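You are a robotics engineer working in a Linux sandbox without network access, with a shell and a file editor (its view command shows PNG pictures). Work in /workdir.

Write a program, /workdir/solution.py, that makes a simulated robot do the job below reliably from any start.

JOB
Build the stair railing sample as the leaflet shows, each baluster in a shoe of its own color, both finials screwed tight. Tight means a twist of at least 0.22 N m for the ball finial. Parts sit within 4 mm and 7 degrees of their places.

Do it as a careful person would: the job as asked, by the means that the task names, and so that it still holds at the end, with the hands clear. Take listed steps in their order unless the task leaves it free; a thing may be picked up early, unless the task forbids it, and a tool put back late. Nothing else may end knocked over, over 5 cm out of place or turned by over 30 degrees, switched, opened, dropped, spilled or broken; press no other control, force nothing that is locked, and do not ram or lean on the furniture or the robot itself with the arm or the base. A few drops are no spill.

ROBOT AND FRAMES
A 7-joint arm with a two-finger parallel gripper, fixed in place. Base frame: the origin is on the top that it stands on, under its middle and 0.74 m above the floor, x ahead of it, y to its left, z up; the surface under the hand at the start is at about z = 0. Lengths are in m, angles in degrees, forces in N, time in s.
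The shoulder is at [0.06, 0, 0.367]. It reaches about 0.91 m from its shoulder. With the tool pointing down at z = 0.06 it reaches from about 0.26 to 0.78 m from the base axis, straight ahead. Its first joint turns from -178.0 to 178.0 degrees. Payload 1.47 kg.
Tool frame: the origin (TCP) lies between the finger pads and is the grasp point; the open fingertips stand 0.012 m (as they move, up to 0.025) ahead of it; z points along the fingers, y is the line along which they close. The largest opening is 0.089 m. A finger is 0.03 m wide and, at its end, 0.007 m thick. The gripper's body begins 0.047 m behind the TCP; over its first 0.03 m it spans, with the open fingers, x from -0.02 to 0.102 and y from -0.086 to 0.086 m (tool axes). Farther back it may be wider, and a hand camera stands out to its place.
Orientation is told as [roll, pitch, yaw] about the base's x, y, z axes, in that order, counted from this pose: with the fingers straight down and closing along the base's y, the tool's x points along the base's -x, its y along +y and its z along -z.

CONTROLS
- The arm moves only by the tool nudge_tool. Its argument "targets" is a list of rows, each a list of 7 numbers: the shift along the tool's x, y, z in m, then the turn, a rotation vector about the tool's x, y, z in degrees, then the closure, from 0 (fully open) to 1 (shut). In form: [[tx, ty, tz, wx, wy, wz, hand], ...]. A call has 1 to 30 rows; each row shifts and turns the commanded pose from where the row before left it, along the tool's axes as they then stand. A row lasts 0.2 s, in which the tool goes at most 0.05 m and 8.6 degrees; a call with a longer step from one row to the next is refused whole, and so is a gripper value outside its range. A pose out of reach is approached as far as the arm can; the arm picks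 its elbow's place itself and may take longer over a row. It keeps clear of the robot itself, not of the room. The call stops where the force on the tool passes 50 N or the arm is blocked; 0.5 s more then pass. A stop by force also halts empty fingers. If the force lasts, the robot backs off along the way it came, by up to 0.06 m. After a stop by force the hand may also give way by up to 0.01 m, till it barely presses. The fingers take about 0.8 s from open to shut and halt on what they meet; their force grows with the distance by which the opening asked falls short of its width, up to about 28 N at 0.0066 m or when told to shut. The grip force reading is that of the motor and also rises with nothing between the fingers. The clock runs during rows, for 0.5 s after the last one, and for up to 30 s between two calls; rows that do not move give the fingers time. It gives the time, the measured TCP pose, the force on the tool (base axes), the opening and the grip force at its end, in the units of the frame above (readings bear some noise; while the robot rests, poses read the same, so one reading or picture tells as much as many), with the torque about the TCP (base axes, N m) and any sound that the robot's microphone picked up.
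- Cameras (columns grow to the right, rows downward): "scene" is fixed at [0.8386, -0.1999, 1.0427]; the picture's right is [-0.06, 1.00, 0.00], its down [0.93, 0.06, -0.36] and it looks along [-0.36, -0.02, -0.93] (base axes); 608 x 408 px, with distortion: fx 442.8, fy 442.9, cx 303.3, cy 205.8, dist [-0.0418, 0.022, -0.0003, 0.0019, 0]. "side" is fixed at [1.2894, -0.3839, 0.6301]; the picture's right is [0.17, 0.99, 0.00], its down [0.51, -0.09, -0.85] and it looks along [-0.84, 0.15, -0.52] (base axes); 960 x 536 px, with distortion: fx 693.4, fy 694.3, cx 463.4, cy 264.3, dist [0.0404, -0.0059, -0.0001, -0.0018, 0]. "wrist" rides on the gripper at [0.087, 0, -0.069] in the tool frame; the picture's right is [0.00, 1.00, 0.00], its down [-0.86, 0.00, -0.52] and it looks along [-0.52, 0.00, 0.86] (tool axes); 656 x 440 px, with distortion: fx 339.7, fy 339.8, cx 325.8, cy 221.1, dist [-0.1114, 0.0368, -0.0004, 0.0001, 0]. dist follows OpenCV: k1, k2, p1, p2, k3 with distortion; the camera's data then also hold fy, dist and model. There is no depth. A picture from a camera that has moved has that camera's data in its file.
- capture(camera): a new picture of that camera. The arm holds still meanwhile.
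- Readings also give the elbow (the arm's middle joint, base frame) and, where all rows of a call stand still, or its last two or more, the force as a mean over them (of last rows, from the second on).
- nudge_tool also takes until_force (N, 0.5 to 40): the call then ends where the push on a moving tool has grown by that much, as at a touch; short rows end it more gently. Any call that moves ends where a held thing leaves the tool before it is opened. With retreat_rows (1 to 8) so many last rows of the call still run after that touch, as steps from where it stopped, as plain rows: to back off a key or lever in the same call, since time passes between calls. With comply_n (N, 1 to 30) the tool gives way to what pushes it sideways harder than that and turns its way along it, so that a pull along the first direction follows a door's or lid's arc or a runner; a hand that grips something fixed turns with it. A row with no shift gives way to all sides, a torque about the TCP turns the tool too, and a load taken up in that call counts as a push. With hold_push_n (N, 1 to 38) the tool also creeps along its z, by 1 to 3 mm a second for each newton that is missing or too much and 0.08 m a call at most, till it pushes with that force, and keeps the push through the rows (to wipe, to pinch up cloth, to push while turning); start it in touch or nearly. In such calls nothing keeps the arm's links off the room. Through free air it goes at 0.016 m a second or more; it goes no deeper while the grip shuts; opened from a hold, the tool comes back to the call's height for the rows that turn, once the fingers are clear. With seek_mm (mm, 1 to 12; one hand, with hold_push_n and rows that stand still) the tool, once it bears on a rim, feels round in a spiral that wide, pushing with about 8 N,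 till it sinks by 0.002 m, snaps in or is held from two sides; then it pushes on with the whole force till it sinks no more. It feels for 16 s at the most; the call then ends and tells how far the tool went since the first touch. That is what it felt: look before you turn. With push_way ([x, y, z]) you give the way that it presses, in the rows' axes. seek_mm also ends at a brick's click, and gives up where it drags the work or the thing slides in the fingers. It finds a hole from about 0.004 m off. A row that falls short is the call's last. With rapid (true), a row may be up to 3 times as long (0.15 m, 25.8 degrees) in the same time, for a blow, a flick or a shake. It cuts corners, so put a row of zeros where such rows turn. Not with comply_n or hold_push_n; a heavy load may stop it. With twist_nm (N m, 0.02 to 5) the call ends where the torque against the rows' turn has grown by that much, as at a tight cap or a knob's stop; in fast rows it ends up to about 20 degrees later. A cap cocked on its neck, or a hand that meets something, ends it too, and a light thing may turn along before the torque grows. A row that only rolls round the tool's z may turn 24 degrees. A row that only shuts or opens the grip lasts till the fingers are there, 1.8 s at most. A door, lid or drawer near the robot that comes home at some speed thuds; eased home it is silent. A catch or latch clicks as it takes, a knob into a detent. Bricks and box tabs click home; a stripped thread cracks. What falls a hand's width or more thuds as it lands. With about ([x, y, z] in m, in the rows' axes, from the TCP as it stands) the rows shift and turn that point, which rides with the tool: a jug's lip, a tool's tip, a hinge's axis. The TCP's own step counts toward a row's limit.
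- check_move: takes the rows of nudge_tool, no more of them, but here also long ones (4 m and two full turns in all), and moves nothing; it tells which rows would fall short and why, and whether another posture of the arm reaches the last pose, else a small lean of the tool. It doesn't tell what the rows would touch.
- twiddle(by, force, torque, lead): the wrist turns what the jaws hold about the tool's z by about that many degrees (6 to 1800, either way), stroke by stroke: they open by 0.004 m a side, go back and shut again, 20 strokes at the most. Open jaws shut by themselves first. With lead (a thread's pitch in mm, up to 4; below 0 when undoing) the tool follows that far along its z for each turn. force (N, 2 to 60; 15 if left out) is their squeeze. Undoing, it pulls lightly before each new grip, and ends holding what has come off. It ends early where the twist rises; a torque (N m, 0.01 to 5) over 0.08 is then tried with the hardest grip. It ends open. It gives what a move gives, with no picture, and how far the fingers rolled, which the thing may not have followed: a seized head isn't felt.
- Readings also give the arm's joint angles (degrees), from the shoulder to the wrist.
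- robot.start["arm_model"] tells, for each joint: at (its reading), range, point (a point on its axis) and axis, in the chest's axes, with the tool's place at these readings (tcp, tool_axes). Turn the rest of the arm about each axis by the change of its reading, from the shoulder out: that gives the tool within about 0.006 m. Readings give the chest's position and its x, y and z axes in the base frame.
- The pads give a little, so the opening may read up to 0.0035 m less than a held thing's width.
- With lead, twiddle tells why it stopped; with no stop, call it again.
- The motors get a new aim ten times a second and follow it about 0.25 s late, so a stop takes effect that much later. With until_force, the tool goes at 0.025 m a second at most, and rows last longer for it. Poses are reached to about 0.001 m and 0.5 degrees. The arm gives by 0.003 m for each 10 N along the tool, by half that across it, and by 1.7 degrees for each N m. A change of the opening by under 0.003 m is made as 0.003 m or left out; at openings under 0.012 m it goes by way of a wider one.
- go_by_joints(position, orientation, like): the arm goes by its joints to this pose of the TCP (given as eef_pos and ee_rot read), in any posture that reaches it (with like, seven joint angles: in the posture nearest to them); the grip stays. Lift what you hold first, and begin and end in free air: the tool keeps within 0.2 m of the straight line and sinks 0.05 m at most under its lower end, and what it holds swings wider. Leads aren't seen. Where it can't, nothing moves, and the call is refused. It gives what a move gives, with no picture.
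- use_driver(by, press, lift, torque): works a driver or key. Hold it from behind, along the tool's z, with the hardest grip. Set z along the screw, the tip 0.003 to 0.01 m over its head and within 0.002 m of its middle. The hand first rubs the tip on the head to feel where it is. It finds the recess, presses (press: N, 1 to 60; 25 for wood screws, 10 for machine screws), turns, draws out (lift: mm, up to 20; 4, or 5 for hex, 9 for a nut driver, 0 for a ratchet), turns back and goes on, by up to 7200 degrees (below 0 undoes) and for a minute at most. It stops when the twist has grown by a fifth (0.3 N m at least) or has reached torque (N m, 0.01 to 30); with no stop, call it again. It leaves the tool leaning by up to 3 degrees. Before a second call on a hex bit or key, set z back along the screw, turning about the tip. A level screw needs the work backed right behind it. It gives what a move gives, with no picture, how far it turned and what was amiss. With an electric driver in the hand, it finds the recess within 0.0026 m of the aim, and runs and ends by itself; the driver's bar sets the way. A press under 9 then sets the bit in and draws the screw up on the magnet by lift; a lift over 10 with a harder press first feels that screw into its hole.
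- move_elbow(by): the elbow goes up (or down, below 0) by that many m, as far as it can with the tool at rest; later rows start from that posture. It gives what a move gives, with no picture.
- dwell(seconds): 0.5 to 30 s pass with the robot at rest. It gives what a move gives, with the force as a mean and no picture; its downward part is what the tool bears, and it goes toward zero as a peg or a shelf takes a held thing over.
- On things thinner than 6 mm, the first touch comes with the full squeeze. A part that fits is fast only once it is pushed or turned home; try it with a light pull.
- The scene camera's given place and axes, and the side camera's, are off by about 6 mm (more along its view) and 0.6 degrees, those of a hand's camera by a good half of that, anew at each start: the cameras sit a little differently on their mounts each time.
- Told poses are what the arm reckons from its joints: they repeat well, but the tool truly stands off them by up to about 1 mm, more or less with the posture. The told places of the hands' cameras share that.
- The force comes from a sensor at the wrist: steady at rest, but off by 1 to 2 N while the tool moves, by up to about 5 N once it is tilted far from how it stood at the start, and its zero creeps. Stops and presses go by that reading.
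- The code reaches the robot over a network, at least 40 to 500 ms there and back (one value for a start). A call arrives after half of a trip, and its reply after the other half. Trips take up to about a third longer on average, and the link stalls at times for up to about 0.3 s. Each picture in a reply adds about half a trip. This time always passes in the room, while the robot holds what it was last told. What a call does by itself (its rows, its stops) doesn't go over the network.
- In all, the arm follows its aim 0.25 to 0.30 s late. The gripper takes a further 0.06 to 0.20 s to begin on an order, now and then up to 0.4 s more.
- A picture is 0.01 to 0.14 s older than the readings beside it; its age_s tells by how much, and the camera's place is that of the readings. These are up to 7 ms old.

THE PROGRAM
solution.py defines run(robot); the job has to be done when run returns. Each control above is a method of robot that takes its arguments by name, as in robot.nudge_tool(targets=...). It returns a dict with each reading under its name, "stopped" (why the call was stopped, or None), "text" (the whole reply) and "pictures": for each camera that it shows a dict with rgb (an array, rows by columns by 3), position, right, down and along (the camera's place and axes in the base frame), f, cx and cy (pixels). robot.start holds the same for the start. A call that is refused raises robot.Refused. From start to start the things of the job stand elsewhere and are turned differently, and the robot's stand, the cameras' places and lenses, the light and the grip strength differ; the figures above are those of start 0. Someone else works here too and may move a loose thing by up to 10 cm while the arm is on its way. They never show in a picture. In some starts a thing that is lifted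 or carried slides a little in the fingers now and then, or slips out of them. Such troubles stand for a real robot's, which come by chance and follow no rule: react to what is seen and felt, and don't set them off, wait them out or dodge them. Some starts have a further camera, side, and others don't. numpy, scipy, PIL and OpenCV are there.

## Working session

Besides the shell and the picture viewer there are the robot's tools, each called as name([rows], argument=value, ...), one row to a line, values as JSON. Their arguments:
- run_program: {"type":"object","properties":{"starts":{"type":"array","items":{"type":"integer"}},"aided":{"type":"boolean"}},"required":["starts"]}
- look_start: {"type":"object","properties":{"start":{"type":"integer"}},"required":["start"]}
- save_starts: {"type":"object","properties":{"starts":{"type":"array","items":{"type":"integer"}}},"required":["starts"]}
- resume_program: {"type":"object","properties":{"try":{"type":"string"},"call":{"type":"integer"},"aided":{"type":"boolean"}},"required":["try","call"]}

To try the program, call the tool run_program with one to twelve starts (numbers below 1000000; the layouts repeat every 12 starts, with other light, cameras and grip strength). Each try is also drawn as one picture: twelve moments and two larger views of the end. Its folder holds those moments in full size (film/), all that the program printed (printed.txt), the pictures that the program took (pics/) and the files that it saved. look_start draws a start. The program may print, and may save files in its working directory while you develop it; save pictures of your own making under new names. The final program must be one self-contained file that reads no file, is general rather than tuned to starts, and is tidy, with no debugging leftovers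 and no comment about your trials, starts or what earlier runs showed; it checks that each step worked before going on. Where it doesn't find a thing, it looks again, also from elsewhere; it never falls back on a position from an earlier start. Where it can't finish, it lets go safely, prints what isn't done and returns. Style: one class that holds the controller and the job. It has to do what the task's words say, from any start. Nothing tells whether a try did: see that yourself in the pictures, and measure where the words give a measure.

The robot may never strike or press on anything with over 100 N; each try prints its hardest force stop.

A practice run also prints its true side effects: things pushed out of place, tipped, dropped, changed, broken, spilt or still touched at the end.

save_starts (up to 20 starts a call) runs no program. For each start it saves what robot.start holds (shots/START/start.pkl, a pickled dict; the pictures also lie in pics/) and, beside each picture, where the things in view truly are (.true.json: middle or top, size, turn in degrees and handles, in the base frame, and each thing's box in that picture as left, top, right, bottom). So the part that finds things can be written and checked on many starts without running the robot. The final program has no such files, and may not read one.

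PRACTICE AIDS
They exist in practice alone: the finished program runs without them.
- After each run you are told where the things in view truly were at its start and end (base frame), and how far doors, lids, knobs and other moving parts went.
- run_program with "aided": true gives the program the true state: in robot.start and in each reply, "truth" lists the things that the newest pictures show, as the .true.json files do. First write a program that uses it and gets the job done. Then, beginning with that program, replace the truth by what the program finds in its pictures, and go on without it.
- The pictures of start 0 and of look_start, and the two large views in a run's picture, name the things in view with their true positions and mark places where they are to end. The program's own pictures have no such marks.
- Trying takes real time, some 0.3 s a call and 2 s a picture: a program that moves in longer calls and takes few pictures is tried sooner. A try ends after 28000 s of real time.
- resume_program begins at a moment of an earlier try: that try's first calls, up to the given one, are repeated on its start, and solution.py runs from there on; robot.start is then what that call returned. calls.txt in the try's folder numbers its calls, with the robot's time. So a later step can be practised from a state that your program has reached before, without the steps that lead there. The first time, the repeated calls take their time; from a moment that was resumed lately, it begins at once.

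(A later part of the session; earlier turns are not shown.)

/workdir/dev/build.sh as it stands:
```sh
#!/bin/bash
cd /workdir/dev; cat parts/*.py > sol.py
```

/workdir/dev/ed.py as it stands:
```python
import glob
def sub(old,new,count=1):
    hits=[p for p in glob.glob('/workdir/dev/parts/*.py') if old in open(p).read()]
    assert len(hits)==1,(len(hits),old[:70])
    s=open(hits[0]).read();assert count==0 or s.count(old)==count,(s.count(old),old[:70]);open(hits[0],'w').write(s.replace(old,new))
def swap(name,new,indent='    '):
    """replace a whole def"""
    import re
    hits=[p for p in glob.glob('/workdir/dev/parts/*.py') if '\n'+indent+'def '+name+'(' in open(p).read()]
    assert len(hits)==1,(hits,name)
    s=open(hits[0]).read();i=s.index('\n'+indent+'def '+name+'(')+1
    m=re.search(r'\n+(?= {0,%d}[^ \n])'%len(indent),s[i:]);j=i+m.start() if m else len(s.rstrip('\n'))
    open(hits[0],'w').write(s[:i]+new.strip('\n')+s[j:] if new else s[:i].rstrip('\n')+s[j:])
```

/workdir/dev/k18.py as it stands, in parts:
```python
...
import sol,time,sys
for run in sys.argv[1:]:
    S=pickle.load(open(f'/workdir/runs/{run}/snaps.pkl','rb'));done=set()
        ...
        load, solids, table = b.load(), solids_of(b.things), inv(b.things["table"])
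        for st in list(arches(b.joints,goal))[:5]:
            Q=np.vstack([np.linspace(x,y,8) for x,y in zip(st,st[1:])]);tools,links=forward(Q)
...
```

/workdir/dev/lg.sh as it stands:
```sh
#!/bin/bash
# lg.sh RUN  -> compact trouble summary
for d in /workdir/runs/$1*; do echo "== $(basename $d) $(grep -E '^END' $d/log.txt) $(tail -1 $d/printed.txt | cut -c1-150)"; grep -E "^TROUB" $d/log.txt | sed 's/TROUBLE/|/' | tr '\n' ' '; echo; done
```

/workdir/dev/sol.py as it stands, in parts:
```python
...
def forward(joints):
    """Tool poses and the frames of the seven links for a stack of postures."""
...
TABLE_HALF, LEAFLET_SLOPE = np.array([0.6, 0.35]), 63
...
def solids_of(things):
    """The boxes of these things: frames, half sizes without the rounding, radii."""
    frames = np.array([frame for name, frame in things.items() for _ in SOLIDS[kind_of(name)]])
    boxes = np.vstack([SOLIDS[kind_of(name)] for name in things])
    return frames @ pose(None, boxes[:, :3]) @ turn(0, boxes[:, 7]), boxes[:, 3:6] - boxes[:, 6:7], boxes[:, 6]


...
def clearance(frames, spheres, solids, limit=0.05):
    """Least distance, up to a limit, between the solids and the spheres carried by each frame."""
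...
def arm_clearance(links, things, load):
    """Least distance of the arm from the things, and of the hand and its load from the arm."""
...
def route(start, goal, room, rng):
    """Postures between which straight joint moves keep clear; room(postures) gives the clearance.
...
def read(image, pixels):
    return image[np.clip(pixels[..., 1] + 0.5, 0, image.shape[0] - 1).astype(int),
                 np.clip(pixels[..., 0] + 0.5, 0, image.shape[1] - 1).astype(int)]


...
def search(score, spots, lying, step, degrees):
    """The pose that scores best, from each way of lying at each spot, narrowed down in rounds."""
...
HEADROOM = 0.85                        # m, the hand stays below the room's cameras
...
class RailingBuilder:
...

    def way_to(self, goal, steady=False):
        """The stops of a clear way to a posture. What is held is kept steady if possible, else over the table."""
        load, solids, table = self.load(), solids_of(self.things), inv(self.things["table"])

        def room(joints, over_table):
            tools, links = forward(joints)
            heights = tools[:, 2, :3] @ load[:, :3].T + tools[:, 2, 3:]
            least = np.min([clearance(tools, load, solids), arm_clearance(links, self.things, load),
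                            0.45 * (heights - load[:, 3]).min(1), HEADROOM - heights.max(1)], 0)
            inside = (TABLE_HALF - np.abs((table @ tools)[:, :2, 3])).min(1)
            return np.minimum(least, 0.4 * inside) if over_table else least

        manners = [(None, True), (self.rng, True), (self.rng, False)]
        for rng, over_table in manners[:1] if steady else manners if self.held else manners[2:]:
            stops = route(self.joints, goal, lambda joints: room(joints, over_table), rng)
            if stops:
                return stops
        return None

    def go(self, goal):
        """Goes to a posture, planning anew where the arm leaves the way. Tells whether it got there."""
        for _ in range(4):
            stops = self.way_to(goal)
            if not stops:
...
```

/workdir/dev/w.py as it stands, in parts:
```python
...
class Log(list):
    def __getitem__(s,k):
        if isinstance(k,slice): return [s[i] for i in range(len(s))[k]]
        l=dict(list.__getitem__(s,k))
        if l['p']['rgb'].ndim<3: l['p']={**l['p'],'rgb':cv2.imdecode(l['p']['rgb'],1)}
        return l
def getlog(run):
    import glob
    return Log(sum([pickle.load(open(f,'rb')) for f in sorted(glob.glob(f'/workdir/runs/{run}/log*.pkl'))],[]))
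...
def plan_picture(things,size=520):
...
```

```bash
cd /workdir/dev; cat >> k18.py <<'E'
        print('targets',T[:,:3,3],'finial',F[:3,3],F[:3,2],'n ends',len(ps),'hand dirs',np.unique(np.degrees(np.arctan2(*forward(ps)[0][:,1::-1,2].T)).round(-1)))
        im=plan_picture({**b.things,n:F,**{'t%d finial'%i:t for i,t in enumerate(T)}});IM.append(im)
cv2.imwrite('/workdir/out/a.png',np.hstack(IM)[...,::-1])
E
sed -i 's/^for run in sys.argv/IM=[]\nfor run in sys.argv/; s/list(arches(b.joints,goal))\[:5\]/[]/' k18.py; OMP_NUM_THREADS=1 python3 k18.py 024_start13 024_start6
```

```text
024_start13 10.878309678386515 [ 44.  58. -77. 154. 103.  44. 125.] [ 78.  74. -43. 162.  15.  18. 124.] [ 0.283 -0.289  0.105] [ 0.228 -0.22   0.076] [ 0.149 -0.27  -0.951] [-0.243 -0.908 -0.342]
targets [[ 0.293 -0.321  0.   ]
 [ 0.261 -0.405  0.   ]
 [ 0.209 -0.289  0.   ]] finial [ 0.306 -0.332  0.017] [-0.483  0.875  0.035] n ends 65 hand dirs [-110.  -90.  -80.  -70.  -40.  150.]
024_start6 9.166841160167106 [ 78.  87. -78.  86.  56. 109. 134.] [ 76.  73. -74. 112.  66. 112. -17.] [0.444 0.188 0.09 ] [0.369 0.166 0.105] [-0.548 -0.406 -0.731] [-0.683  0.183 -0.707]
targets [[ 0.315  0.181  0.   ]
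 [ 0.437  0.077  0.   ]
 [ 0.528 -0.002  0.   ]] finial [0.381 0.142 0.017] [0.803 0.595 0.035] n ends 250 hand dirs [-180. -170. -160. -150. -130. -120. -100.  -90.  -80.  -70.  -60.  -50.  -40.  -30.  -20.  -10.  120.  130.  140.  150.  160.  180.]
```

View /workdir/out/a.png

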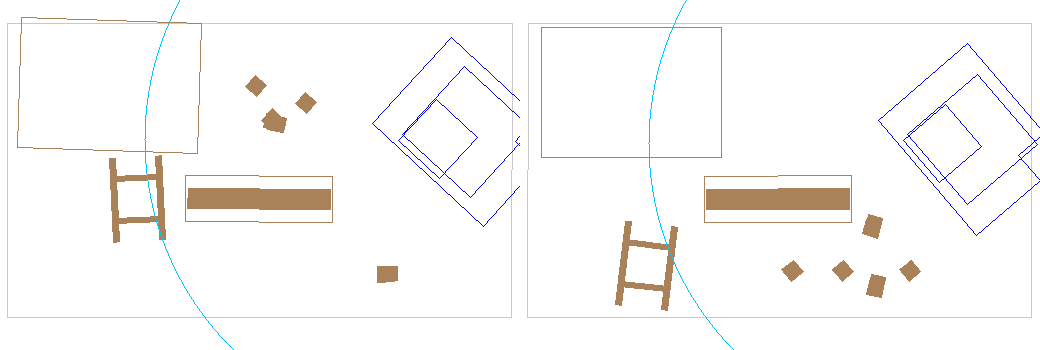

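```bash
cd /workdir/dev; cat > /tmp/e.py <<'E'
import sys;sys.path.insert(0,'/workdir/dev')
from ed import *
swap('way_to','''
    def way_to(self, goal, steady=False):
        """The stops of a clear way to a posture. What is held is kept steady if possible, else over the table."""
        load, solids, table = self.load(), solids_of(self.things), inv(self.things["table"])

        def from_edge(tools):
            return (TABLE_HALF - np.abs((table @ tools)[..., :2, 3])).min(-1)

        def room(joints, over_table):
            tools, links = forward(joints)
            heights = tools[:, 2, :3] @ load[:, :3].T + tools[:, 2, 3:]
            least = np.min([clearance(tools, load, solids), arm_clearance(links, self.things, load),
                            0.45 * (heights - load[:, 3]).min(1), HEADROOM - heights.max(1)], 0)
            return np.minimum(least, from_edge(tools) - brink) if over_table else least

        brink = min(from_edge(self.tool), from_edge(forward(goal)[0]), 0.075) - 0.04
        manners = [(None, True), (self.rng, True), (self.rng, False)]
        for rng, over_table in manners[:1] if steady else manners if self.held else manners[2:]:
            stops = route(self.joints, goal, lambda joints: room(joints, over_table), rng)
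            if stops:
                return stops
        return None
''')
E
python3 /tmp/e.py; sh build.sh; sed -i 's/for st in \[\]:/for st in list(arches(b.joints,goal))[8::2]:/' k18.py; OMP_NUM_THREADS=1 python3 k18.py 024_start13 | head -6 & OMP_NUM_THREADS=1 python3 k16.py 024_start6 023_start23; wait
```

```text
024_start13 10.878309678386515 [ 44.  58. -77. 154. 103.  44. 125.] [ 78.  74. -43. 162.  15.  18. 124.] [ 0.283 -0.289  0.105] [ 0.228 -0.22   0.076] [ 0.149 -0.27  -0.951] [-0.243 -0.908 -0.342]
[((0.05), (-0.044), (0.019)), ((0.031), (-0.033), (0.031)), ((0.032), (0.02), (0.02)), ((0.098), (0.094), (0.1))]
[((0.05), (-0.017), (0.019)), ((0.031), (-0.008), (0.031)), ((0.032), (0.02), (0.02)), ((0.098), (0.096), (0.1))]
[((0.05), (-0.013), (0.019)), ((0.031), (0.011), (0.031)), ((0.032), (0.02), (0.02)), ((0.098), (0.098), (0.1))]
[((0.05), (-0.029), (0.019)), ((0.031), (-0.027), (0.031)), ((0.032), (0.02), (0.02)), ((0.098), (0.094), (0.1))]
[((0.05), (-0.025), (0.019)), ((0.031), (-0.021), (0.031)), ((0.032), (0.02), (0.02)), ((0.098), (0.094), (0.1))]
024_start6 . | . | . | . | . | . | . | . | .
023_start23 . | gold shoe a-18 n2 L0.40 z0.19 tilt27 1.9s | . | . | . | . | . | . | . | . | .
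```

run_program(starts=[10,23,24,26,27,28,29,31,32], aided=true)

```text
start 10: the program ran to its end; ended at 496 s after 268 calls; force stops 0; side effects: none; picture: runs/025_start10/film.png
truly, at the start (base frame, m): black baluster shoe middle [0.296, -0.251, 0.01], turned -6.0 degrees; black twisted baluster middle [-0.139, -0.448, 0.018], turned 12.0 degrees; gold baluster shoe middle [0.375, -0.049, 0.01], turned -101.0 degrees; gold knuckle baluster middle [-0.19, -0.459, 0.018], turned 12.0 degrees; silver baluster shoe middle [0.288, 0.078, 0.01], turned -78.0 degrees; silver twisted baluster middle [-0.241, -0.47, 0.018], turned 12.0 degrees; copper baluster shoe middle [0.379, -0.14, 0.01], turned -27.0 degrees; copper knuckle baluster middle [-0.089, -0.437, 0.018], turned 12.0 degrees; oak handrail middle [0.163, -0.291, 0.014], turned 51.0 degrees; ball finial middle [0.182, 0.061, 0.018], turned -90.0 degrees; ball finial middle [0.367, 0.055, 0.018], turned -147.0 degrees; stair tread middle [0.082, -0.181, 0.098], turned 49.0 degrees
truly, at the end (base frame, m): black baluster shoe middle [0.296, -0.251, 0.01], turned -6.0 degrees; black twisted baluster middle [-0.139, -0.448, 0.018], turned 12.0 degrees; gold baluster shoe middle [0.375, -0.049, 0.01], turned -101.0 degrees; gold knuckle baluster middle [-0.19, -0.459, 0.018], turned 12.0 degrees; silver baluster shoe middle [0.288, 0.078, 0.01], turned -78.0 degrees; silver twisted baluster middle [-0.241, -0.47, 0.018], turned 12.0 degrees; copper baluster shoe middle [0.379, -0.14, 0.01], turned -27.0 degrees; copper knuckle baluster middle [-0.089, -0.437, 0.018], turned 12.0 degrees; oak handrail middle [0.164, -0.318, 0.014], turned 48.0 degrees; ball finial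 middle [0.182, 0.061, 0.018], turned -90.0 degrees; ball finial middle [0.367, 0.055, 0.018], turned -147.0 degrees; stair tread middle [0.126, -0.195, 0.098], turned 32.0 degrees
Not done: the black shoe is not built in; the gold shoe is n

start 23: the program ran to its end; ended at 3264 s after 998 calls; force stops 0; side effects: none; picture: runs/025_start23/film.png
truly, at the start (base frame, m): black baluster shoe middle [-0.006, 0.261, 0.01], turned 25.0 degrees; black twisted baluster middle [0.744, 0.272, 0.018], turned 150.0 degrees; gold baluster shoe middle [0.207, 0.129, 0.01], turned 117.0 degrees; gold knuckle baluster middle [0.789, 0.246, 0.018], turned 150.0 degrees; silver baluster shoe middle [0.373, 0.411, 0.01], turned 59.0 degrees; silver twisted baluster middle [0.834, 0.221, 0.018], turned 150.0 degrees; copper baluster shoe middle [0.182, 0.297, 0.01], turned -117.0 degrees; copper knuckle baluster middle [0.699, 0.298, 0.018], turned 150.0 degrees; oak handrail middle [0.386, 0.349, 0.014], turned -175.0 degrees; ball finial middle [0.089, 0.373, 0.018], turned 151.0 degrees; ball finial middle [0.197, 0.229, 0.018], turned -105.0 degrees
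truly, at the end (base frame, m): black baluster shoe middle [0.52, 0.212, 0.037], turned 94.0 degrees; black twisted baluster middle [0.52, 0.212, 0.088], turned -175.0 degrees; gold baluster shoe middle [0.464, 0.207, 0.037], turned 95.0 degrees; gold knuckle baluster middle [0.464, 0.207, 0.088], turned -175.0 degrees; silver baluster shoe middle [0.408, 0.202, 0.037], turned 5.0 degrees; silver twisted baluster middle [0.408, 0.202, 0.088], turned -175.0 degrees; copper baluster shoe middle [0.353, 0.197, 0.037], turned -175.0 degrees; copper knuckle baluster middle [0.352, 0.197, 0.088], turned -175.0 degrees; oak handrail middle [0.437, 0.205, 0.17], turned -175.0 degrees; ball finial middle [0.295, 0.192, 0.209], turned 123.0 degrees; ball finial middle [0.578, 0.217, 0.208], turned 111.0 degrees; stair tread middle [0.436, 0.205, 0.098], turned -175.0 degrees
Not done: the second finial is not built in; the baluster re

start 24: the program ran to its end; ended at 1600 s after 764 calls; force stops 0; side effects: none; picture: runs/025_start24/film.png
truly, at the start (base frame, m): black baluster shoe middle [0.394, 0.029, 0.01], turned -143.0 degrees; black twisted baluster middle [0.573, -0.509, 0.018], turned 144.0 degrees; gold baluster shoe middle [0.244, -0.059, 0.01], turned 163.0 degrees; gold knuckle baluster middle [0.615, -0.54, 0.018], turned 144.0 degrees; silver baluster shoe middle [0.315, 0.054, 0.01], turned -40.0 degrees; silver twisted baluster middle [0.658, -0.57, 0.018], turned 144.0 degrees; copper baluster shoe middle [0.381, -0.059, 0.01], turned -144.0 degrees; copper knuckle baluster middle [0.531, -0.479, 0.018], turned 144.0 degrees; oak handrail middle [0.572, -0.232, 0.014], turned -52.0 degrees; ball finial middle [0.403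, -0.16, 0.018], turned 27.0 degrees; ball finial middle [0.14, -0.349, 0.018], turned -165.0 degrees; stair tread middle [0.356, -0.272, 0.098], turned 131.0 degrees
truly, at the end (base frame, m): black baluster shoe middle [0.411, -0.337, 0.037], turned -140.0 degrees; black twisted baluster middle [0.411, -0.337, 0.088], turned -49.0 degrees; gold baluster shoe middle [0.375, -0.294, 0.037], turned -140.0 degrees; gold knuckle baluster middle [0.375, -0.294, 0.088], turned -50.0 degrees; silver baluster shoe middle [0.338, -0.251, 0.037], turned -50.0 degrees; silver twisted baluster middle [0.338, -0.251, 0.088], turned -49.0 degrees; copper baluster shoe middle [0.302, -0.209, 0.037], turned -139.0 degrees; copper knuckle baluster middle [0.301, -0.209, 0.088], turned 131.0 degrees; oak handrail middle [0.356, -0.273, 0.17], turned -49.0 degrees; ball finial middle [0.448, -0.381, 0.208], turned -18.0 degrees; ball finial middle [0.264, -0.165, 0.208], turned -168.0 degrees; stair tread middle [0.356, -0.273, 0.098], turned 131.0 degrees; railing leaflet middle [0.34, -0.64, 0.133], turned 133.0 degrees
The railing is built.

start 26: the program ran to its end; ended at 1745 s after 754 calls; force stops 0; side effects: none; picture: runs/025_start26/film.png
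truly, at the start (base frame, m): black baluster shoe middle [0.299, 0.154, 0.01], turned -21.0 degrees; black twisted baluster middle [0.671, -0.425, 0.018], turned 175.0 degrees; gold baluster shoe middle [0.373, 0.099, 0.01], turned -49.0 degrees; gold knuckle baluster middle [0.723, -0.429, 0.018], turned 175.0 degrees; silver baluster shoe middle [0.334, 0.017, 0.01], turned -114.0 degrees; silver twisted baluster middle [0.775, -0.433, 0.018], turned 175.0 degrees; copper baluster shoe middle [0.249, 0.087, 0.01], turned 72.0 degrees; copper knuckle baluster middle [0.62, -0.421, 0.018], turned 175.0 degrees; oak handrail middle [0.551, -0.017, 0.014], turned -57.0 degrees; ball finial middle [0.198, 0.203, 0.018], turned 89.0 degrees; ball finial middle [0.236, -0.116, 0.018], turned 75.0 degrees; stair tread middle [0.457, -0.174, 0.098], turned 137.0 degrees; railing leaflet middle [0.459, -0.574, 0.133], turned 142.0 degrees
truly, at the end (base frame, m): black baluster shoe middle [0.519, -0.23, 0.037], turned 48.0 degrees; black twisted baluster middle [0.519, -0.231, 0.088], turned -42.0 degrees; gold baluster shoe middle [0.478, -0.193, 0.037], turned -43.0 degrees; gold knuckle baluster middle [0.478, -0.193, 0.088], turned -43.0 degrees; silver baluster shoe middle [0.437, -0.155, 0.037], turned -132.0 degrees; silver twisted baluster middle [0.437, -0.154, 0.088], turned -43.0 degrees; copper baluster shoe middle [0.396, -0.117, 0.037], turned 47.0 degrees; copper knuckle baluster middle [0.396, -0.117, 0.088], turned -43.0 degrees; oak handrail middle [0.457, -0.174, 0.17], turned -42.0 degrees; ball finial middle [0.353, -0.078, 0.208], turned -25.0 degrees; ball finial middle [0.562, -0.27, 0.208], turned 66.0 degrees; stair tread middle [0.457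, -0.174, 0.098], turned 137.0 degrees
The railing is built.

start 27: the program ran to its end; ended at 3620 s after 1010 calls; force stops 1, the hardest at 65 N; side effects: stair tread tipped; picture: runs/025_start27/film.png
truly, at the start (base frame, m): black baluster shoe middle [0.427, 0.128, 0.01], turned 135.0 degrees; black twisted baluster middle [0.701, -0.384, 0.018], turned 113.0 degrees; gold baluster shoe middle [0.331, 0.199, 0.01], turned 160.0 degrees; gold knuckle baluster middle [0.721, -0.432, 0.018], turned 113.0 degrees; silver baluster shoe middle [0.554, -0.025, 0.01], turned -143.0 degrees; silver twisted baluster middle [0.741, -0.48, 0.018], turned 113.0 degrees; copper baluster shoe middle [0.471, 0.044, 0.01], turned -18.0 degrees; copper knuckle baluster middle [0.681, -0.336, 0.018], turned 113.0 degrees; oak handrail middle [0.548, -0.113, 0.014], turned 138.0 degrees; ball finial middle [0.254, -0.166, 0.018], turned 19.0 degrees; ball finial middle [0.223, 0.084, 0.018], turned 95.0 degrees; stair tread middle [0.468, -0.195, 0.098], turned 137.0 degrees
truly, at the end (base frame, m): black baluster shoe middle [0.481, -0.304, 0.05], turned -32.0 degrees; black twisted baluster middle [0.457, -0.342, 0.041], turned 58.0 degrees; gold baluster shoe middle [0.432, -0.277, 0.049], turned 148.0 degrees; gold knuckle baluster middle [0.409, -0.313, 0.041], turned 148.0 degrees; silver baluster shoe middle [0.386, -0.245, 0.05], turned 58.0 degrees; silver twisted baluster middle [0.362, -0.283, 0.041], turned 148.0 degrees; copper baluster shoe middle [0.338, -0.217, 0.05], turned -32.0 degrees; copper knuckle baluster middle [0.315, -0.253, 0.041], turned 148.0 degrees; oak handrail middle [0.344, -0.365, 0.026], turned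 148.0 degrees; ball finial middle [0.444, -0.471, 0.02], turned 147.0 degrees; ball finial middle [0.201, -0.325, 0.018], turned 151.0 degrees; stair tread middle [0.382, -0.304, 0.041], turned 148.0 degrees; railing leaflet middle [0.442, -0.635, 0.133], turned 137.0 degrees
Not done: the second finial is not built in; the baluster re

start 28: the program ran to its end; ended at 1354 s after 724 calls; force stops 0; side effects: none; picture: runs/025_start28/film.png
truly, at the start (base frame, m): black baluster shoe middle [0.204, 0.076, 0.01], turned -95.0 degrees; black twisted baluster middle [0.595, -0.511, 0.018], turned 104.0 degrees; gold baluster shoe middle [0.231, -0.068, 0.01], turned -166.0 degrees; gold knuckle baluster middle [0.607, -0.561, 0.018], turned 104.0 degrees; silver baluster shoe middle [0.372, -0.017, 0.01], turned 97.0 degrees; silver twisted baluster middle [0.62, -0.612, 0.018], turned 104.0 degrees; copper baluster shoe middle [0.364, 0.128, 0.01], turned -5.0 degrees; copper knuckle baluster middle [0.583, -0.46, 0.018], turned 104.0 degrees; oak handrail middle [0.581, -0.206, 0.014], turned 127.0 degrees; ball finial middle [0.248, -0.279, 0.018], turned 114.0 degrees; ball finial middle [0.187, -0.336, 0.018], turned 24.0 degrees
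truly, at the end (base frame, m): 
The railing is built.

start 29: the program ran to its end; ended at 1531 s after 793 calls; force stops 0; side effects: none; picture: runs/025_start29/film.png
truly, at the start (base frame, m): black baluster shoe middle [0.335, 0.115, 0.01], turned -101.0 degrees; black twisted baluster middle [0.584, -0.488, 0.018], turned 157.0 degrees; gold baluster shoe middle [0.162, -0.306, 0.01], turned 10.0 degrees; gold knuckle baluster middle [0.632, -0.508, 0.018], turned 157.0 degrees; silver baluster shoe middle [0.325, 0.043, 0.01], turned 8.0 degrees; silver twisted baluster middle [0.68, -0.528, 0.018], turned 157.0 degrees; copper baluster shoe middle [0.217, -0.215, 0.01], turned 141.0 degrees; copper knuckle baluster middle [0.536, -0.468, 0.018], turned 157.0 degrees; oak handrail middle [0.482, -0.121, 0.014], turned 148.0 degrees; ball finial middle [0.206, -0.014, 0.018], turned 45.0 degrees; ball finial middle [0.249, 0.135, 0.018], turned -13.0 degrees; stair tread middle [0.401, -0.255, 0.098], turned 136.0 degrees
truly, at the end (base frame, m): black baluster shoe middle [0.461, -0.314, 0.037], turned 46.0 degrees; black twisted baluster middle [0.461, -0.314, 0.088], turned -44.0 degrees; gold baluster shoe middle [0.42, -0.275, 0.037], turned 45.0 degrees; gold knuckle baluster middle [0.42, -0.275, 0.088], turned -45.0 degrees; silver baluster shoe middle [0.38, -0.236, 0.037], turned 46.0 degrees; silver twisted baluster middle [0.38, -0.236, 0.088], turned -44.0 degrees; copper baluster shoe middle [0.34, -0.197, 0.037], turned 136.0 degrees; copper knuckle baluster middle [0.34, -0.197, 0.088], turned -44.0 degrees; oak handrail middle [0.4, -0.255, 0.17], turned 136.0 degrees; ball finial middle [0.502, -0.354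, 0.208], turned 50.0 degrees; ball finial middle [0.299, -0.156, 0.208], turned 151.0 degrees; stair tread middle [0.401, -0.255, 0.098], turned 136.0 degrees; railing leaflet middle [0.338, -0.586, 0.133], turned 128.0 degrees
The railing is built.

start 31: the program ran to its end; ended at 1572 s after 747 calls; force stops 0; side effects: none; picture: runs/025_start31/film.png
truly, at the start (base frame, m): black baluster shoe middle [0.24, 0.14, 0.01], turned 10.0 degrees; black twisted baluster middle [0.617, -0.476, 0.018], turned 156.0 degrees; gold baluster shoe middle [0.307, -0.035, 0.01], turned 158.0 degrees; gold knuckle baluster middle [0.664, -0.497, 0.018], turned 156.0 degrees; silver baluster shoe middle [0.406, 0.013, 0.01], turned -26.0 degrees; silver twisted baluster middle [0.712, -0.519, 0.018], turned 156.0 degrees; copper baluster shoe middle [0.175, -0.073, 0.01], turned -97.0 degrees; copper knuckle baluster middle [0.569, -0.455, 0.018], turned 156.0 degrees; oak handrail middle [0.566, -0.198, 0.014], turned -43.0 degrees; ball finial middle [0.286, 0.047, 0.018], turned 169.0 degrees; ball finial middle [0.116, -0.215, 0.018], turned 89.0 degrees; stair tread middle [0.393, -0.258, 0.098], turned 135.0 degrees
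truly, at the end (base frame, m): black baluster shoe middle [0.451, -0.318, 0.037], turned 134.0 degrees; black twisted baluster middle [0.452, -0.318, 0.088], turned -45.0 degrees; gold baluster shoe middle [0.412, -0.278, 0.037], turned 135.0 degrees; gold knuckle baluster middle [0.412, -0.279, 0.088], turned -45.0 degrees; silver baluster shoe middle [0.373, -0.239, 0.037], turned -45.0 degrees; silver twisted baluster middle [0.373, -0.239, 0.088], turned -45.0 degrees; copper baluster shoe middle [0.333, -0.199, 0.037], turned -135.0 degrees; copper knuckle baluster middle [0.333, -0.199, 0.088], turned -45.0 degrees; oak handrail middle [0.392, -0.258, 0.17], turned -45.0 degrees; ball finial middle [0.492, -0.36, 0.208], turned -103.0 degrees; ball finial middle [0.293, -0.157, 0.208], turned 45.0 degrees; stair tread middle [0.392, -0.258, 0.098], turned 135.0 degrees; railing leaflet middle [0.353, -0.623, 0.133], turned 135.0 degrees
The railing is built.

start 32: the program ran to its end; ended at 1587 s after 834 calls; force stops 0; side effects: none; picture: runs/025_start32/film.png
truly, at the start (base frame, m): black baluster shoe middle [0.04, 0.3, 0.01], turned -37.0 degrees; black twisted baluster middle [0.733, 0.23, 0.018], turned 176.0 degrees; gold baluster shoe middle [0.294, 0.325, 0.01], turned 67.0 degrees; gold knuckle baluster middle [0.785, 0.227, 0.018], turned 176.0 degrees; silver baluster shoe middle [0.201, 0.198, 0.01], turned 8.0 degrees; silver twisted baluster middle [0.837, 0.224, 0.018], turned 176.0 degrees; copper baluster shoe middle [0.103, 0.281, 0.01], turned -107.0 degrees; copper knuckle baluster middle [0.682, 0.234, 0.018], turned 176.0 degrees; oak handrail middle [0.517, 0.349, 0.014], turned 2.0 degrees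; ball finial middle [0.151, 0.182, 0.018], turned -79.0 degrees; ball finial middle [0.38, -0.041, 0.018], turned 104.0 degrees; stair tread middle [0.446, 0.159, 0.098], turned -174.0 degrees; baluster rest middle [0.759, 0.229, 0.006], turned 176.0 degrees
truly, at the end (base frame, m): 
The railing is built.
```

```bash
cd /workdir/dev; bash lg.sh 025 | cut -c1-900
```

```text
== 025_start10 END cpu 128 Not done: the black shoe is not built in; the gold shoe is n
| the hand met something on its way to the black shoe #124 | the hand met something on its way to the black shoe #140 | the hand met something on its way to the black shoe #156 | the hand met something on its way to the black shoe #172 | the hand met something on its way to the black shoe #187 | the hand met something on its way to the black shoe #203 | the hand met something on its way to the black shoe #217 | the hand met something on its way to the black shoe #231 | the hand met something on its way to the black shoe #250 | the hand met something on its way to the black shoe #266 
== 025_start23 END cpu 1896 Not done: the second finial is not built in; the baluster re
| the arm was stopped while lifting the first finial #524 | the second finial did not get tight #673 | the arm was stopped while lifting the second finial #687 | the second finial is not to be found #734 | the second finial is not to be found #786 | the arm was stopped on its way #833 | the arm was stopped on its way #835 | the second finial is not to be found #877 | the second finial is not to be found #914 | the second finial is not to be found #968 | the second finial is not to be found #997 
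== 025_start24 END cpu 164 The railing is built.

== 025_start26 END cpu 151 The railing is built.

== 025_start27 END cpu 2187 Not done: the second finial is not built in; the baluster re
| the second finial did not get tight #703 | the arm was stopped while lifting the second finial #718 | the second finial is not to be found #753 | the arm was stopped on its way #768 | the second finial is not to be found #807 | the second finial is not to be found #839 | the second finial is not to be found #898 | the second finial is not to be found #931 | the second finial is not to be found #971 | the second finial is not to be found #1009 
== 025_start28 END cpu 160 The railing is built.
| the hand met something on its way to the gold bar #296 
== 025_start29 END cpu 157 The railing is built.
| the first finial is not where it was #584 
== 025_start31 END cpu 188 The railing is built.
| the hand met something on its way to the rest #241 
== 025_start32 END cpu 162 The railing is built.
| the fingers did not close on the black shoe #53 | the copper bar cannot be put there as it is held #504 | the arm was stopped while lifting the second finial #674 
```

```bash
cd /workdir/runs; f=025_start27/log.txt; n=$(grep -n '#703 ' $f | head -1 | cut -d: -f1); sed -n "$((n-26)),$((n+32))p" $f | cut -c1-260; echo ======; f=025_start23/log.txt; n=$(grep -n '#673 ' $f | head -1 | cut -d: -f1); sed -n "$((n-14)),$((n+1))p" $f | cut -c1-300
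```

```text
* hold 0.82 [ 0.2 -0.  -0.7  1.7 -3.6  0. ]
  #686 nud t1218 p[0.3656, -0.096, 0.2704] r[-0.5, 0.6, 136.3] F[-0.9, -0.1, -0.1] M[0.02, -0.16, 0.02] op0.0339  
  #687 nud t1219 p[0.3652, -0.0969, 0.2704] r[0.2, 0.4, 136.8] F[-1.0, -0.1, -0.1] M[0.01, -0.16, 0.03] op0.0339  
  #688 nud t1220 p[0.3652, -0.0968, 0.2705] r[0.2, 0.4, 136.8] F[-1.0, 0.0, -0.1] M[0.01, -0.17, 0.02] op0.0339  
  pic 110
  TRUEHOLD second finial [-0.   0.3  0.2] tilt 0 est 0 yaw -118.00 est 152
* hold 0.87 [ 0.4  0.2 -0.6  1.7 -6.9  0. ]
  #690 nud t1222 p[0.3644, -0.097, 0.2413] r[-0.4, 0.4, 136.8] F[-0.8, -0.1, -0.3] M[0.02, -0.13, 0.02] op0.0339  
  #691 nud t1223 p[0.3645, -0.097, 0.2415] r[-0.4, 0.4, 136.8] F[-0.8, 0.0, -0.1] M[0.0, -0.13, 0.02] op0.0339  
  #692 nud t1224 p[0.3654, -0.0972, 0.2403] r[0.1, 0.7, 136.8] F[-1.1, -0.1, -0.3] M[0.02, -0.17, 0.03] op0.0339  
  pic 111
  TRUEHOLD second finial [0.9 0.2 0. ] tilt 0 est 0 yaw -118.00 est 152
* hold 0.43 [-0.   0.1 -0.3  0.8 -3.8  0.1]
  #694 nud t1227 p[0.3642, -0.0978, 0.2411] r[0.3, 0.2, 136.8] F[-1.0, 0.0, -0.2] M[0.01, -0.16, 0.02] op0.0339  
  #695 nud t1228 p[0.3651, -0.0974, 0.2411] r[-0.1, 0.0, 136.7] F[-1.2, -0.5, 0.0] M[0.06, -0.19, 0.02] op0.0339  
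  #696 nud t1229 p[0.3647, -0.097, 0.2409] r[0.1, 0.7, 136.8] F[-0.9, 0.1, -0.1] M[-0.01, -0.15, 0.02] op0.0339  
* seen tread 1.46 0.09 [-6.5  0.4  0.   0.   0.  -1.6]
  #697 nud t1230 p[0.3651, -0.0969, 0.2306] r[-0.2, 0.0, 136.8] F[-0.8, 0.1, 0.0] M[-0.01, -0.14, 0.02] op0.0339  
  #698 nud t1231 p[0.3649, -0.0969, 0.2306] r[0.1, 0.7, 136.7] F[-0.8, 0.1, -0.1] M[-0.02, -0.14, 0.03] op0.0339  
  #699 nud t1232 p[0.3649, -0.0968, 0.2305] r[0.0, 0.7, 136.8] F[-0.9, 0.0, -0.2] M[0.0, -0.16, 0.02] op0.0339  
  #700 nud t1234 p[0.3644, -0.0971, 0.2231] r[-0.1, 0.5, 136.8] F[-0.8, -0.1, 0.8] M[0.0, -0.15, 0.01] op0.0339 {'until_force': 5} stopped in row 4: the force on the tool changed by as much as was asked; the commanded pose now lies on the row's line, as far al
     TEXT stopped in row 4: the force on the tool changed by as much as was asked; the commanded pose now lies on the row's line, as far along as the tool got
* short [ 0.4  0.2  7.3 -1.2  2.1  0.1]
  #701 twi t1287 p[0.3646, -0.0977, 0.2214] r[-0.2, -0.2, 171.9] F[0.3, 4.0, 0.5] M[-0.01, -0.13, -0.02] op0.0349 {'by': 1080, 'force': 15, 'torque': 0.33, 'lead': 1.25} the arm has no room for the strokes
     TEXT fingers rolled: 482.0 | strokes: 8 | stopped: the arm has no room for the strokes
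  #702 nud t1289 p[0.3646, -0.0976, 0.2213] r[-0.1, -0.2, 171.8] F[-0.8, 0.0, 0.1] M[0.0, -0.14, 0.01] op0.0445  
  #703 nud t1292 p[0.3646, -0.1002, 0.2968] r[-0.1, -0.1, 171.8] F[-0.8, 0.0, 0.0] M[0.0, -0.12, 0.02] op0.0445  
TROUBLE the second finial did not get tight #703
  #704 nud t1293 p[0.3646, -0.1001, 0.2967] r[-0.1, -0.1, 171.8] F[-0.7, 0.1, 0.0] M[-0.01, -0.12, 0.02] op0.0445  
INSTALL second finial call 704 cpu 154
* grip second finial 5.79 0.00
  #705 nud t1296 p[0.3646, -0.1001, 0.2967] r[-0.1, -0.1, 171.8] F[-0.8, 0.2, 0.1] M[-0.02, -0.14, 0.02] op0.0525  
  #706 go_ t1298 p[0.554, -0.2317, 0.4846] r[-2.0, -69.2, -22.6] F[-0.5, -0.2, 0.3] M[0.05, 0.0, 0.16] op0.0525  
  #707 go_ t1301 p[0.3652, -0.0982, 0.2956] r[0.3, -0.3, 112.0] F[-0.7, 0.0, 0.3] M[-0.01, -0.12, 0.02] op0.0525  
  #708 nud t1302 p[0.3655, -0.0984, 0.2956] r[0.3, -0.4, 112.0] F[-0.7, -0.1, 0.2] M[0.02, -0.12, 0.02] op0.0525  
  #709 nud t1303 p[0.3647, -0.0982, 0.281] r[0.6, -0.7, 112.0] F[-0.8, -0.2, 0.5] M[0.02, -0.13, 0.03] op0.0525  
  pic 112
* seen second finial 1.38 0.98 [-0.1 -0.5 -0.  -0.   0.  -4.6]
  #711 nud t1304 p[0.3652, -0.0967, 0.246] r[0.2, -0.4, 111.5] F[-1.0, -0.2, 0.2] M[0.03, -0.17, 0.01] op0.0525  
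  #712 nud t1306 p[0.3652, -0.0968, 0.2461] r[0.2, -0.4, 111.5] F[-0.9, -0.2, 0.2] M[0.03, -0.16, 0.02] op0.0525  
  #713 nud t1307 p[0.365, -0.0979, 0.246] r[0.6, -0.7, 111.5] F[-0.9, -0.1, 0.2] M[0.01, -0.15, 0.02] op0.0525  
  #714 nud t1309 p[0.3647, -0.0971, 0.2202] r[0.6, -0.1, 111.5] F[-0.8, 0.1, 0.4] M[-0.01, -0.14, 0.02] op0.0525 {'until_force': 6} 
  #715 nud t1310 p[0.3648, -0.0972, 0.2204] r[0.6, 0.0, 111.5] F[-0.9, 0.1, 0.2] M[-0.02, -0.15, 0.03] op0.0525  
  #716 nud t1311 p[0.3647, -0.0972, 0.2205] r[0.5, 0.0, 111.5] F[-1.0, 0.0, 0.6] M[-0.02, -0.14, 0.01] op0.0349  
  pic 113
  TRUEHOLD second finial [ 0.9 -0.1  0.1] tilt 0 est 1 yaw 122.00 est -174
* gripped [ 0.   0.  -0.3  1.4 -8.2 -2.4] [ 0.6  0.1 -0.8  1.6 15.4  0. ]
  #718 nud t1314 p[0.3649, -0.0971, 0.2718] r[0.5, 0.0, 111.5] F[-1.0, 0.1, 0.2] M[-0.01, -0.17, 0.02] op0.0000  stopped in row 7: the held thing left the tool; the commanded pose is now the measured one
     TEXT stopped in row 7: the held thing left the tool; the commanded pose is now the measured one
TROUBLE the arm was stopped while lifting the second finial #718
  #719 nud t1315 p[0.3649, -0.0971, 0.2715] r[0.6, 0.0, 111.5] F[-0.8, 0.1, 0.3] M[0.0, -0.13, 0.02] op0.0000  
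  #720 nud t1316 p[0.3649, -0.0971, 0.2715] r[0.6, 0.0, 111.5] F[-0.8, 0.1, 0.0] M[-0.01, -0.13, 0.02] op0.0160  
  #721 go_ t1319 p[0.372, 0.0108, 0.3833] r[0.2, 22.8, 34.0] F[-0.9, 0.2, 0.2] M[-0.02, -0.13, 0.08] op0.0160  
  #722 nud t1320 p[0.372, 0.0108, 0.3834] r[0.3, 22.8, 34.1] F[-0.8, -0.1, 0.2] M[0.01, -0.12, 0.06] op0.0160  
  pic 114
* guess second finial 0.09 [ 756.  -315.3   17. ]
  #724 go_ t1324 p[0.341, -0.1201, 0.3512] r[-3.4, -0.3, -20.9] F[-0.7, 0.2, 0.2] M[-0.02, -0.12, 0.04] op0.0160  
  #725 nud t1325 p[0.3411, -0.1198, 0.3511] r[-3.6, -0.3, -20.8] F[-0.6, 0.0, 0.4] M[0.01, -0.11, 0.04] op0.0160  
  pic 115
======
  #665 nud t1071 p[0.2948, 0.1949, 0.2301] r[0.0, 0.0, 79.6] F[-0.2, 0.6, -0.5] M[-0.08, -0.03, 0.02] op0.0353  
  #666 nud t1072 p[0.2948, 0.1944, 0.2303] r[0.0, -0.1, 79.6] F[-0.1, 0.5, -0.6] M[-0.08, -0.02, 0.02] op0.0353  
  #667 nud t1073 p[0.2951, 0.1944, 0.2262] r[0.0, 0.0, 79.6] F[0.1, 0.8, -0.2] M[-0.14, 0.03, 0.02] op0.0353 {'until_force': 5} stopped in row 4: the force on the tool changed by as much as was asked; the commanded pose now lies on the row's line, as far along as the tool got
     TEXT stopped in row 4: the force on the tool changed by as much as was asked; the commanded pose now lies on the row's line, as far along as the tool got
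* short [-0.3  0.2 10.9  0.9 -1.5 -2.5]
  #668 nud t1075 p[0.2953, 0.1932, 0.2227] r[-0.1, 0.1, 80.0] F[0.1, -2.9, 5.8] M[-0.08, 0.03, -0.01] op0.0353 {'hold_push_n': 8, 'push_way': [1.224646799147353e-16, -0.0, 0.9999999999999999]} 
* short [ 0.5  1.2  7.4  3.3 -2.1  4.5]
  #669 twi t1139 p[0.295, 0.1921, 0.2201] r[0.9, 0.4, -100.0] F[0.3, 0.4, -0.2] M[-0.06, 0.04, 0.02] op0.0515 {'by': 1080, 'force': 15, 'torque': 0.33, 'lead': 1.25} 
     TEXT fingers rolled: 1080.0 | strokes: 7
  #670 twi t1202 p[0.2955, 0.1926, 0.2181] r[-0.1, 0.4, -131.1] F[0.1, 0.4, -0.5] M[-0.05, 0.01, 0.02] op0.0512 {'by': 1080, 'force': 15, 'torque': 0.33, 'lead': 1.25} 
     TEXT fingers rolled: 551.0 | strokes: 7
  #671 twi t1236 p[0.2956, 0.1927, 0.2185] r[-0.1, 0.5, -131.6] F[0.1, 0.5, -0.2] M[-0.09, 0.02, 0.04] op0.0347 {'by': 1080, 'force': 15, 'torque': 0.33, 'lead': 1.25} the arm has no room for the strokes
     TEXT fingers rolled: 2.0 | strokes: 5 | stopped: the arm has no room for the strokes
  #672 nud t1237 p[0.2956, 0.1927, 0.2184] r[-0.1, 0.5, -131.6] F[0.2, 0.5, -0.4] M[-0.08, 0.02, 0.01] op0.0439  
  #673 nud t1240 p[0.2965, 0.1906, 0.2931] r[-0.1, 0.6, -131.2] F[0.6, 0.5, -0.4] M[-0.07, 0.09, 0.01] op0.0439  
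TROUBLE the second finial did not get tight #673
```

```bash
cd /workdir/dev; cat > t8.py <<'E'
from w import *
import glob,re
for d in sorted(glob.glob('/workdir/runs/02[2345]_*')):
    run=d.split('/')[-1];L=getlog(run);lines=open(d+'/log.txt').read().split('\n');pic=None;out=[]
    for i,l in enumerate(lines):
        if l.startswith('  pic'): pic=int(l.split()[1]);new=True
        if ' twi ' in l:
            if new and pic<len(L): out.append('\n%s q%s'%(run,np.degrees(list.__getitem__(L,pic)['joints']).round().astype(int)));new=False
            m=re.search(r'rolled: (\S+) \| strokes: (\d+)',lines[i+1]);out.append('%s/%s%s'%(m[1][:-2],m[2],' NOROOM' if 'no room' in l else '') if m else '?')
    print(*out,end='')
E
python3 t8.py; echo; grep -h "joints allow" -r /workdir/runs/025_start27/ --include=*.txt --include=*.json | head -3; sed -n 699,703p /workdir/runs/025_start27/calls.txt | cut -c1-300
```

```text
950/6 890/6 308/4 940/6 900/6 308/4940/6 940/6 285/4 980/6 890/6 310/41080/7 920/6 133/3 1080/7 920/6 133/4
023_start10 q[   1   86 -116  154   64   98  126] 930/6 900/6 310/4
024_start13 q[ 21  72 -91  91  72  90 128] 930/6 890/6 363/5 
024_start13 q[-27 -23   7 155   3  48 -36] 1080/7 960/6 232/6
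024_start21 q[ -5  70 -96 112  69  88 134] 920/6 900/6 402/6 
024_start21 q[-145   47  114  148  133  -66  -77] 1080/7 990/7 108/3
024_start6 q[ 34  68 -91 101  68  87 140] 910/6 900/6 410/5 
024_start6 q[-85 -75  64 155  60  87  99] 780/5 731/5 540/4 106/3
025_start23 q[-32  48  72  99 -48  70 123] 950/6 920/6 284/5 
025_start23 q[-34  42  98 133 133 -64  12] 1080/7 551/7 2/5 NOROOM
025_start24 q[-105   76   97  101  -75   94   76] 980/6 950/6 226/4 
025_start24 q[  66   87 -118  158   64   98   61] 1000/7 900/6 273/4
025_start26 q[ 28  65 -87  95  66  85   8] 1050/7 890/6 237/4 
025_start26 q[-120  -36   83  132 -137  -60  -19] 1080/7 920/6 362/5
025_start27 q[ 23  72 -91  89  72  91 126] 930/6 890/6 310/4 
025_start27 q[ -88   36   92  129  137  -60 -108] 482/8 NOROOM
025_start28 q[ 22  74 -95 100  74  92  61] 990/7 900/6 283/4 
025_start28 q[  77   88 -116  155   65  100    0] 1060/7 900/6 233/4
025_start29 q[  86  -54 -104   96  -54   75  -68] 1080/7 960/6 132/3 
025_start29 q[ 24 -52 -55 157 -45  67  33] 1080/7 930/6 133/3
025_start31 q[ 82 -63 -94  98 -63  82  72] 1010/7 900/6 248/4 
025_start31 q[  76   73 -118  155   58   85    8] 1060/7 890/6 232/4
025_start32 q[ 77  78 -98  98  77  96   1] 1050/7 900/6 232/5 
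025_start32 q[ 38 -31  -8 161  -6  50  74] 1010/7 900/6 258/4
699 1232.3 s nudge_tool
700 1233.9 s nudge_tool
701 1287.2 s twiddle
702 1289.0 s nudge_tool
703 1291.6 s nudge_tool
```

```bash
cd /workdir/runs; f=025_start27/log.txt; n=$(grep -n '#768 ' $f | head -1 | cut -d: -f1); sed -n "$((n-6)),$((n+4))p" $f | cut -c1-330; echo ======; f=025_start23/log.txt; n=$(grep -n '#833 ' $f | head -1 | cut -d: -f1); sed -n "$((n-5)),$((n+7))p" $f | cut -c1-330; echo =====;  f=025_start10/log.txt; n=$(grep -n '#124 ' $f | head -1 | cut -d: -f1); sed -n "$((n-12)),$((n+2))p" $f | cut -c1-200; grep -B2 "TROUB" $f | grep nud | cut -c1-120 | tail -3
```

```text
  pic 126
* guess second finial 0 None
  #764 go_ t1563 p[0.053, -0.241, 0.2897] r[52.3, -30.4, 128.8] F[-1.2, 0.3, -0.1] M[-0.01, -0.07, 0.16] op0.0160  
  #765 go_ t1565 p[0.0313, -0.1961, 0.2228] r[23.6, -18.1, 104.1] F[-1.1, 0.3, -0.1] M[-0.04, -0.12, 0.03] op0.0160  
  #766 go_by_joints REFUSED it found no way there; nothing moved {'position': [-0.093, -0.099, 0.608], 'orientation': [48.448, 43.974, 93.347], 'like': [-92.841, -94.505, 3.028, 144.94, -41.97, 84.811, 1.28]} from [-105.0, -40.8, 34.4, 167.4, -3.7, 64.0, -6.4]
  #767 go_ t1567 p[-0.0107, -0.2325, 0.4361] r[42.1, 10.2, 101.2] F[-0.9, -0.1, -0.1] M[0.0, -0.1, 0.1] op0.0160  
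  #768 go_ t1568 p[-0.0286, -0.2137, 0.4276] r[26.6, 6.3, 68.8] F[-0.5, 1.3, 0.3] M[-0.13, -0.12, 0.08] op0.0160  the force on the tool passed its limit at 65 N (the readings are from after the stop); the commanded pose is now the measured one
     TEXT stopped: the force on the tool passed its limit at 65 N (the readings are from after the stop); the commanded pose is now the measured one | POSTURE OFF [ 1. 44.  2. -2. 19.  7. 23.]
TROUBLE the arm was stopped on its way #768
  #769 nud t1570 p[-0.0286, -0.2137, 0.4276] r[26.6, 6.3, 68.8] F[-0.8, 1.6, 0.2] M[-0.16, -0.13, 0.07] op0.0160  
  #770 nud t1572 p[0.0054, -0.219, 0.4945] r[26.6, 6.1, 68.8] F[-1.1, 0.1, -0.1] M[0.0, -0.13, 0.03] op0.0160  
======
     TEXT POSTURE OFF [-16.  -8. -17.  -4.   2.  14. -15.]
  #830 go_by_joints REFUSED it found no way there; nothing moved {'position': [0.393, -0.084, 0.45], 'orientation': [-41.715, -1.547, -44.409], 'like': [4.564, 115.135, 172.135, 96.265, 55.225, 156.547, 109.426]} from [-14.2, 101.2, 145.2, 95.3, 56.7, 163.5, 97.5]
  #831 nud t1984 p[0.3928, -0.0832, 0.4504] r[-41.5, -1.8, -44.1] F[-0.1, 0.7, -0.3] M[-0.12, -0.02, 0.05] op0.0158  
  #832 go_ t1986 p[0.0985, -0.0102, 0.5237] r[-37.0, -8.1, -17.9] F[-0.1, 0.6, -0.5] M[-0.12, -0.04, 0.02] op0.0158  
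     TEXT POSTURE OFF [-63. -26. -13.  -5.  -0.  20. -66.]
  #833 go_ t1989 p[0.0471, -0.0794, 0.5259] r[-42.2, -9.7, -20.3] F[-0.2, 0.7, -0.6] M[-0.14, -0.06, 0.04] op0.0158  the arm was blocked (upper arm on something outside); the commanded pose is now the measured one
     TEXT the upper arm leant on something, up to 89 N | hardest press of base, trunk or arm so far: 65 N | stopped: the arm was blocked (upper arm on something outside); the commanded pose is now the measured one | POSTURE OFF [-46. -17.  -4. -17.  -1.  45. -44.]
TROUBLE the arm was stopped on its way #833
  #834 nud t1990 p[0.0471, -0.0794, 0.5259] r[-42.2, -9.7, -20.3] F[-0.1, 0.7, -0.8] M[-0.17, -0.04, 0.03] op0.0158  
     TEXT hardest press of base, trunk or arm so far: 65 N
* guess second finial 0.21 [704.5 137.5  17. ]
  #835 go_ t2022 p[0.0608, -0.0711, 0.5284] r[-42.5, -1.4, -17.6] F[-0.1, 0.3, -0.3] M[-0.07, -0.05, 0.02] op0.0158  the arm was blocked (upper arm on something outside); the commanded pose is now the measured one
     TEXT the upper arm leant on something, up to 64 N | hardest press of base, trunk or arm so far: 65 N | stopped: the arm was blocked (upper arm on something outside); the commanded pose is now the measured one | POSTURE OFF [-23. -24.  -6.   5.   5.   9.  -4.]
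=====
  #113 nud t255 p[0.1311, -0.3244, 0.2875] r[29.1, 14.4, 21.7] F[-0.1, -0.8, -0.4] M[0.12, 0.0, -0.05] op0.0464  
  #114 go_ t257 p[0.0542, -0.4619, 0.4092] r[64.8, 57.2, 72.9] F[0.1, -0.1, -0.8] M[0.0, 0.13, 0.0] op0.0464  
  #115 go_ t259 p[0.2262, -0.609, 0.3788] r[90.8, 39.9, 144.7] F[-0.5, -0.2, -0.7] M[-0.07, 0.09, 0.05] op0.0464  
  #116 go_ t261 p[0.3819, -0.51, 0.1654] r[49.7, 16.3, 165.3] F[0.2, 0.9, -0.1] M[-0.05, 0.02, 0.02] op0.0464  
  #117 go_ t263 p[0.3167, -0.2532, 0.1062] r[0.3, -15.7, 173.8] F[0.5, 0.0, -0.4] M[0.0, 0.08, 0.01] op0.0464  
  #118 nud t264 p[0.3167, -0.2536, 0.1062] r[0.2, -15.8, 173.8] F[0.0, -0.2, -0.3] M[0.03, 0.02, -0.01] op0.0464  
  #119 nud t265 p[0.3122, -0.2527, 0.0918] r[0.1, -16.3, 173.8] F[0.0, -0.6, -0.4] M[0.09, 0.02, -0.03] op0.0464  
  pic 24
* seen black shoe 1.41 0.99 [-1.1 -0.1 -0.   0.   0.  -3.5]
  #121 nud t267 p[0.3017, -0.2516, 0.058] r[-0.4, -16.1, 173.4] F[-0.2, 0.1, 0.0] M[-0.01, -0.03, 0.02] op0.0464  
  #122 nud t268 p[0.3016, -0.2516, 0.0582] r[0.2, -15.7, 173.2] F[0.0, -0.4, -0.1] M[0.05, 0.0, -0.01] op0.0464  
  #123 nud t269 p[0.3018, -0.2521, 0.0584] r[-0.1, -15.9, 173.7] F[-0.2, -0.1, -0.1] M[0.01, -0.02, 0.0] op0.0464  
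  #124 nud t271 p[0.2979, -0.2527, 0.047] r[-0.2, -16.0, 173.6] F[-0.2, 0.0, 1.1] M[-0.02, 0.02, 0.02] op0.0464 {'until_force': 6} stopped in row 5: the force on the tool changed by as much as was ask
     TEXT stopped in row 5: the force on the tool changed by as much as was asked; the commanded pose now lies on the row's line, as far along as the tool got
TROUBLE the hand met something on its way to the black shoe #124
  #231 nud t435 p[0.2984, -0.2523, 0.0469] r[-0.1, -16.1, 173.6] F[-0.2, -0.8, 1.4] M[0.05, 0.0, -0.01] op0.0464 {'until
  #250 nud t466 p[0.2982, -0.2515, 0.0472] r[0.2, -16.1, 173.5] F[-0.2, -0.7, 0.9] M[0.1, 0.06, -0.01] op0.0464 {'until_
  #266 nud t492 p[0.2988, -0.2518, 0.0469] r[0.0, -16.1, 173.4] F[0.2, -0.3, 1.1] M[0.04, -0.01, -0.02] op0.0464 {'until
```

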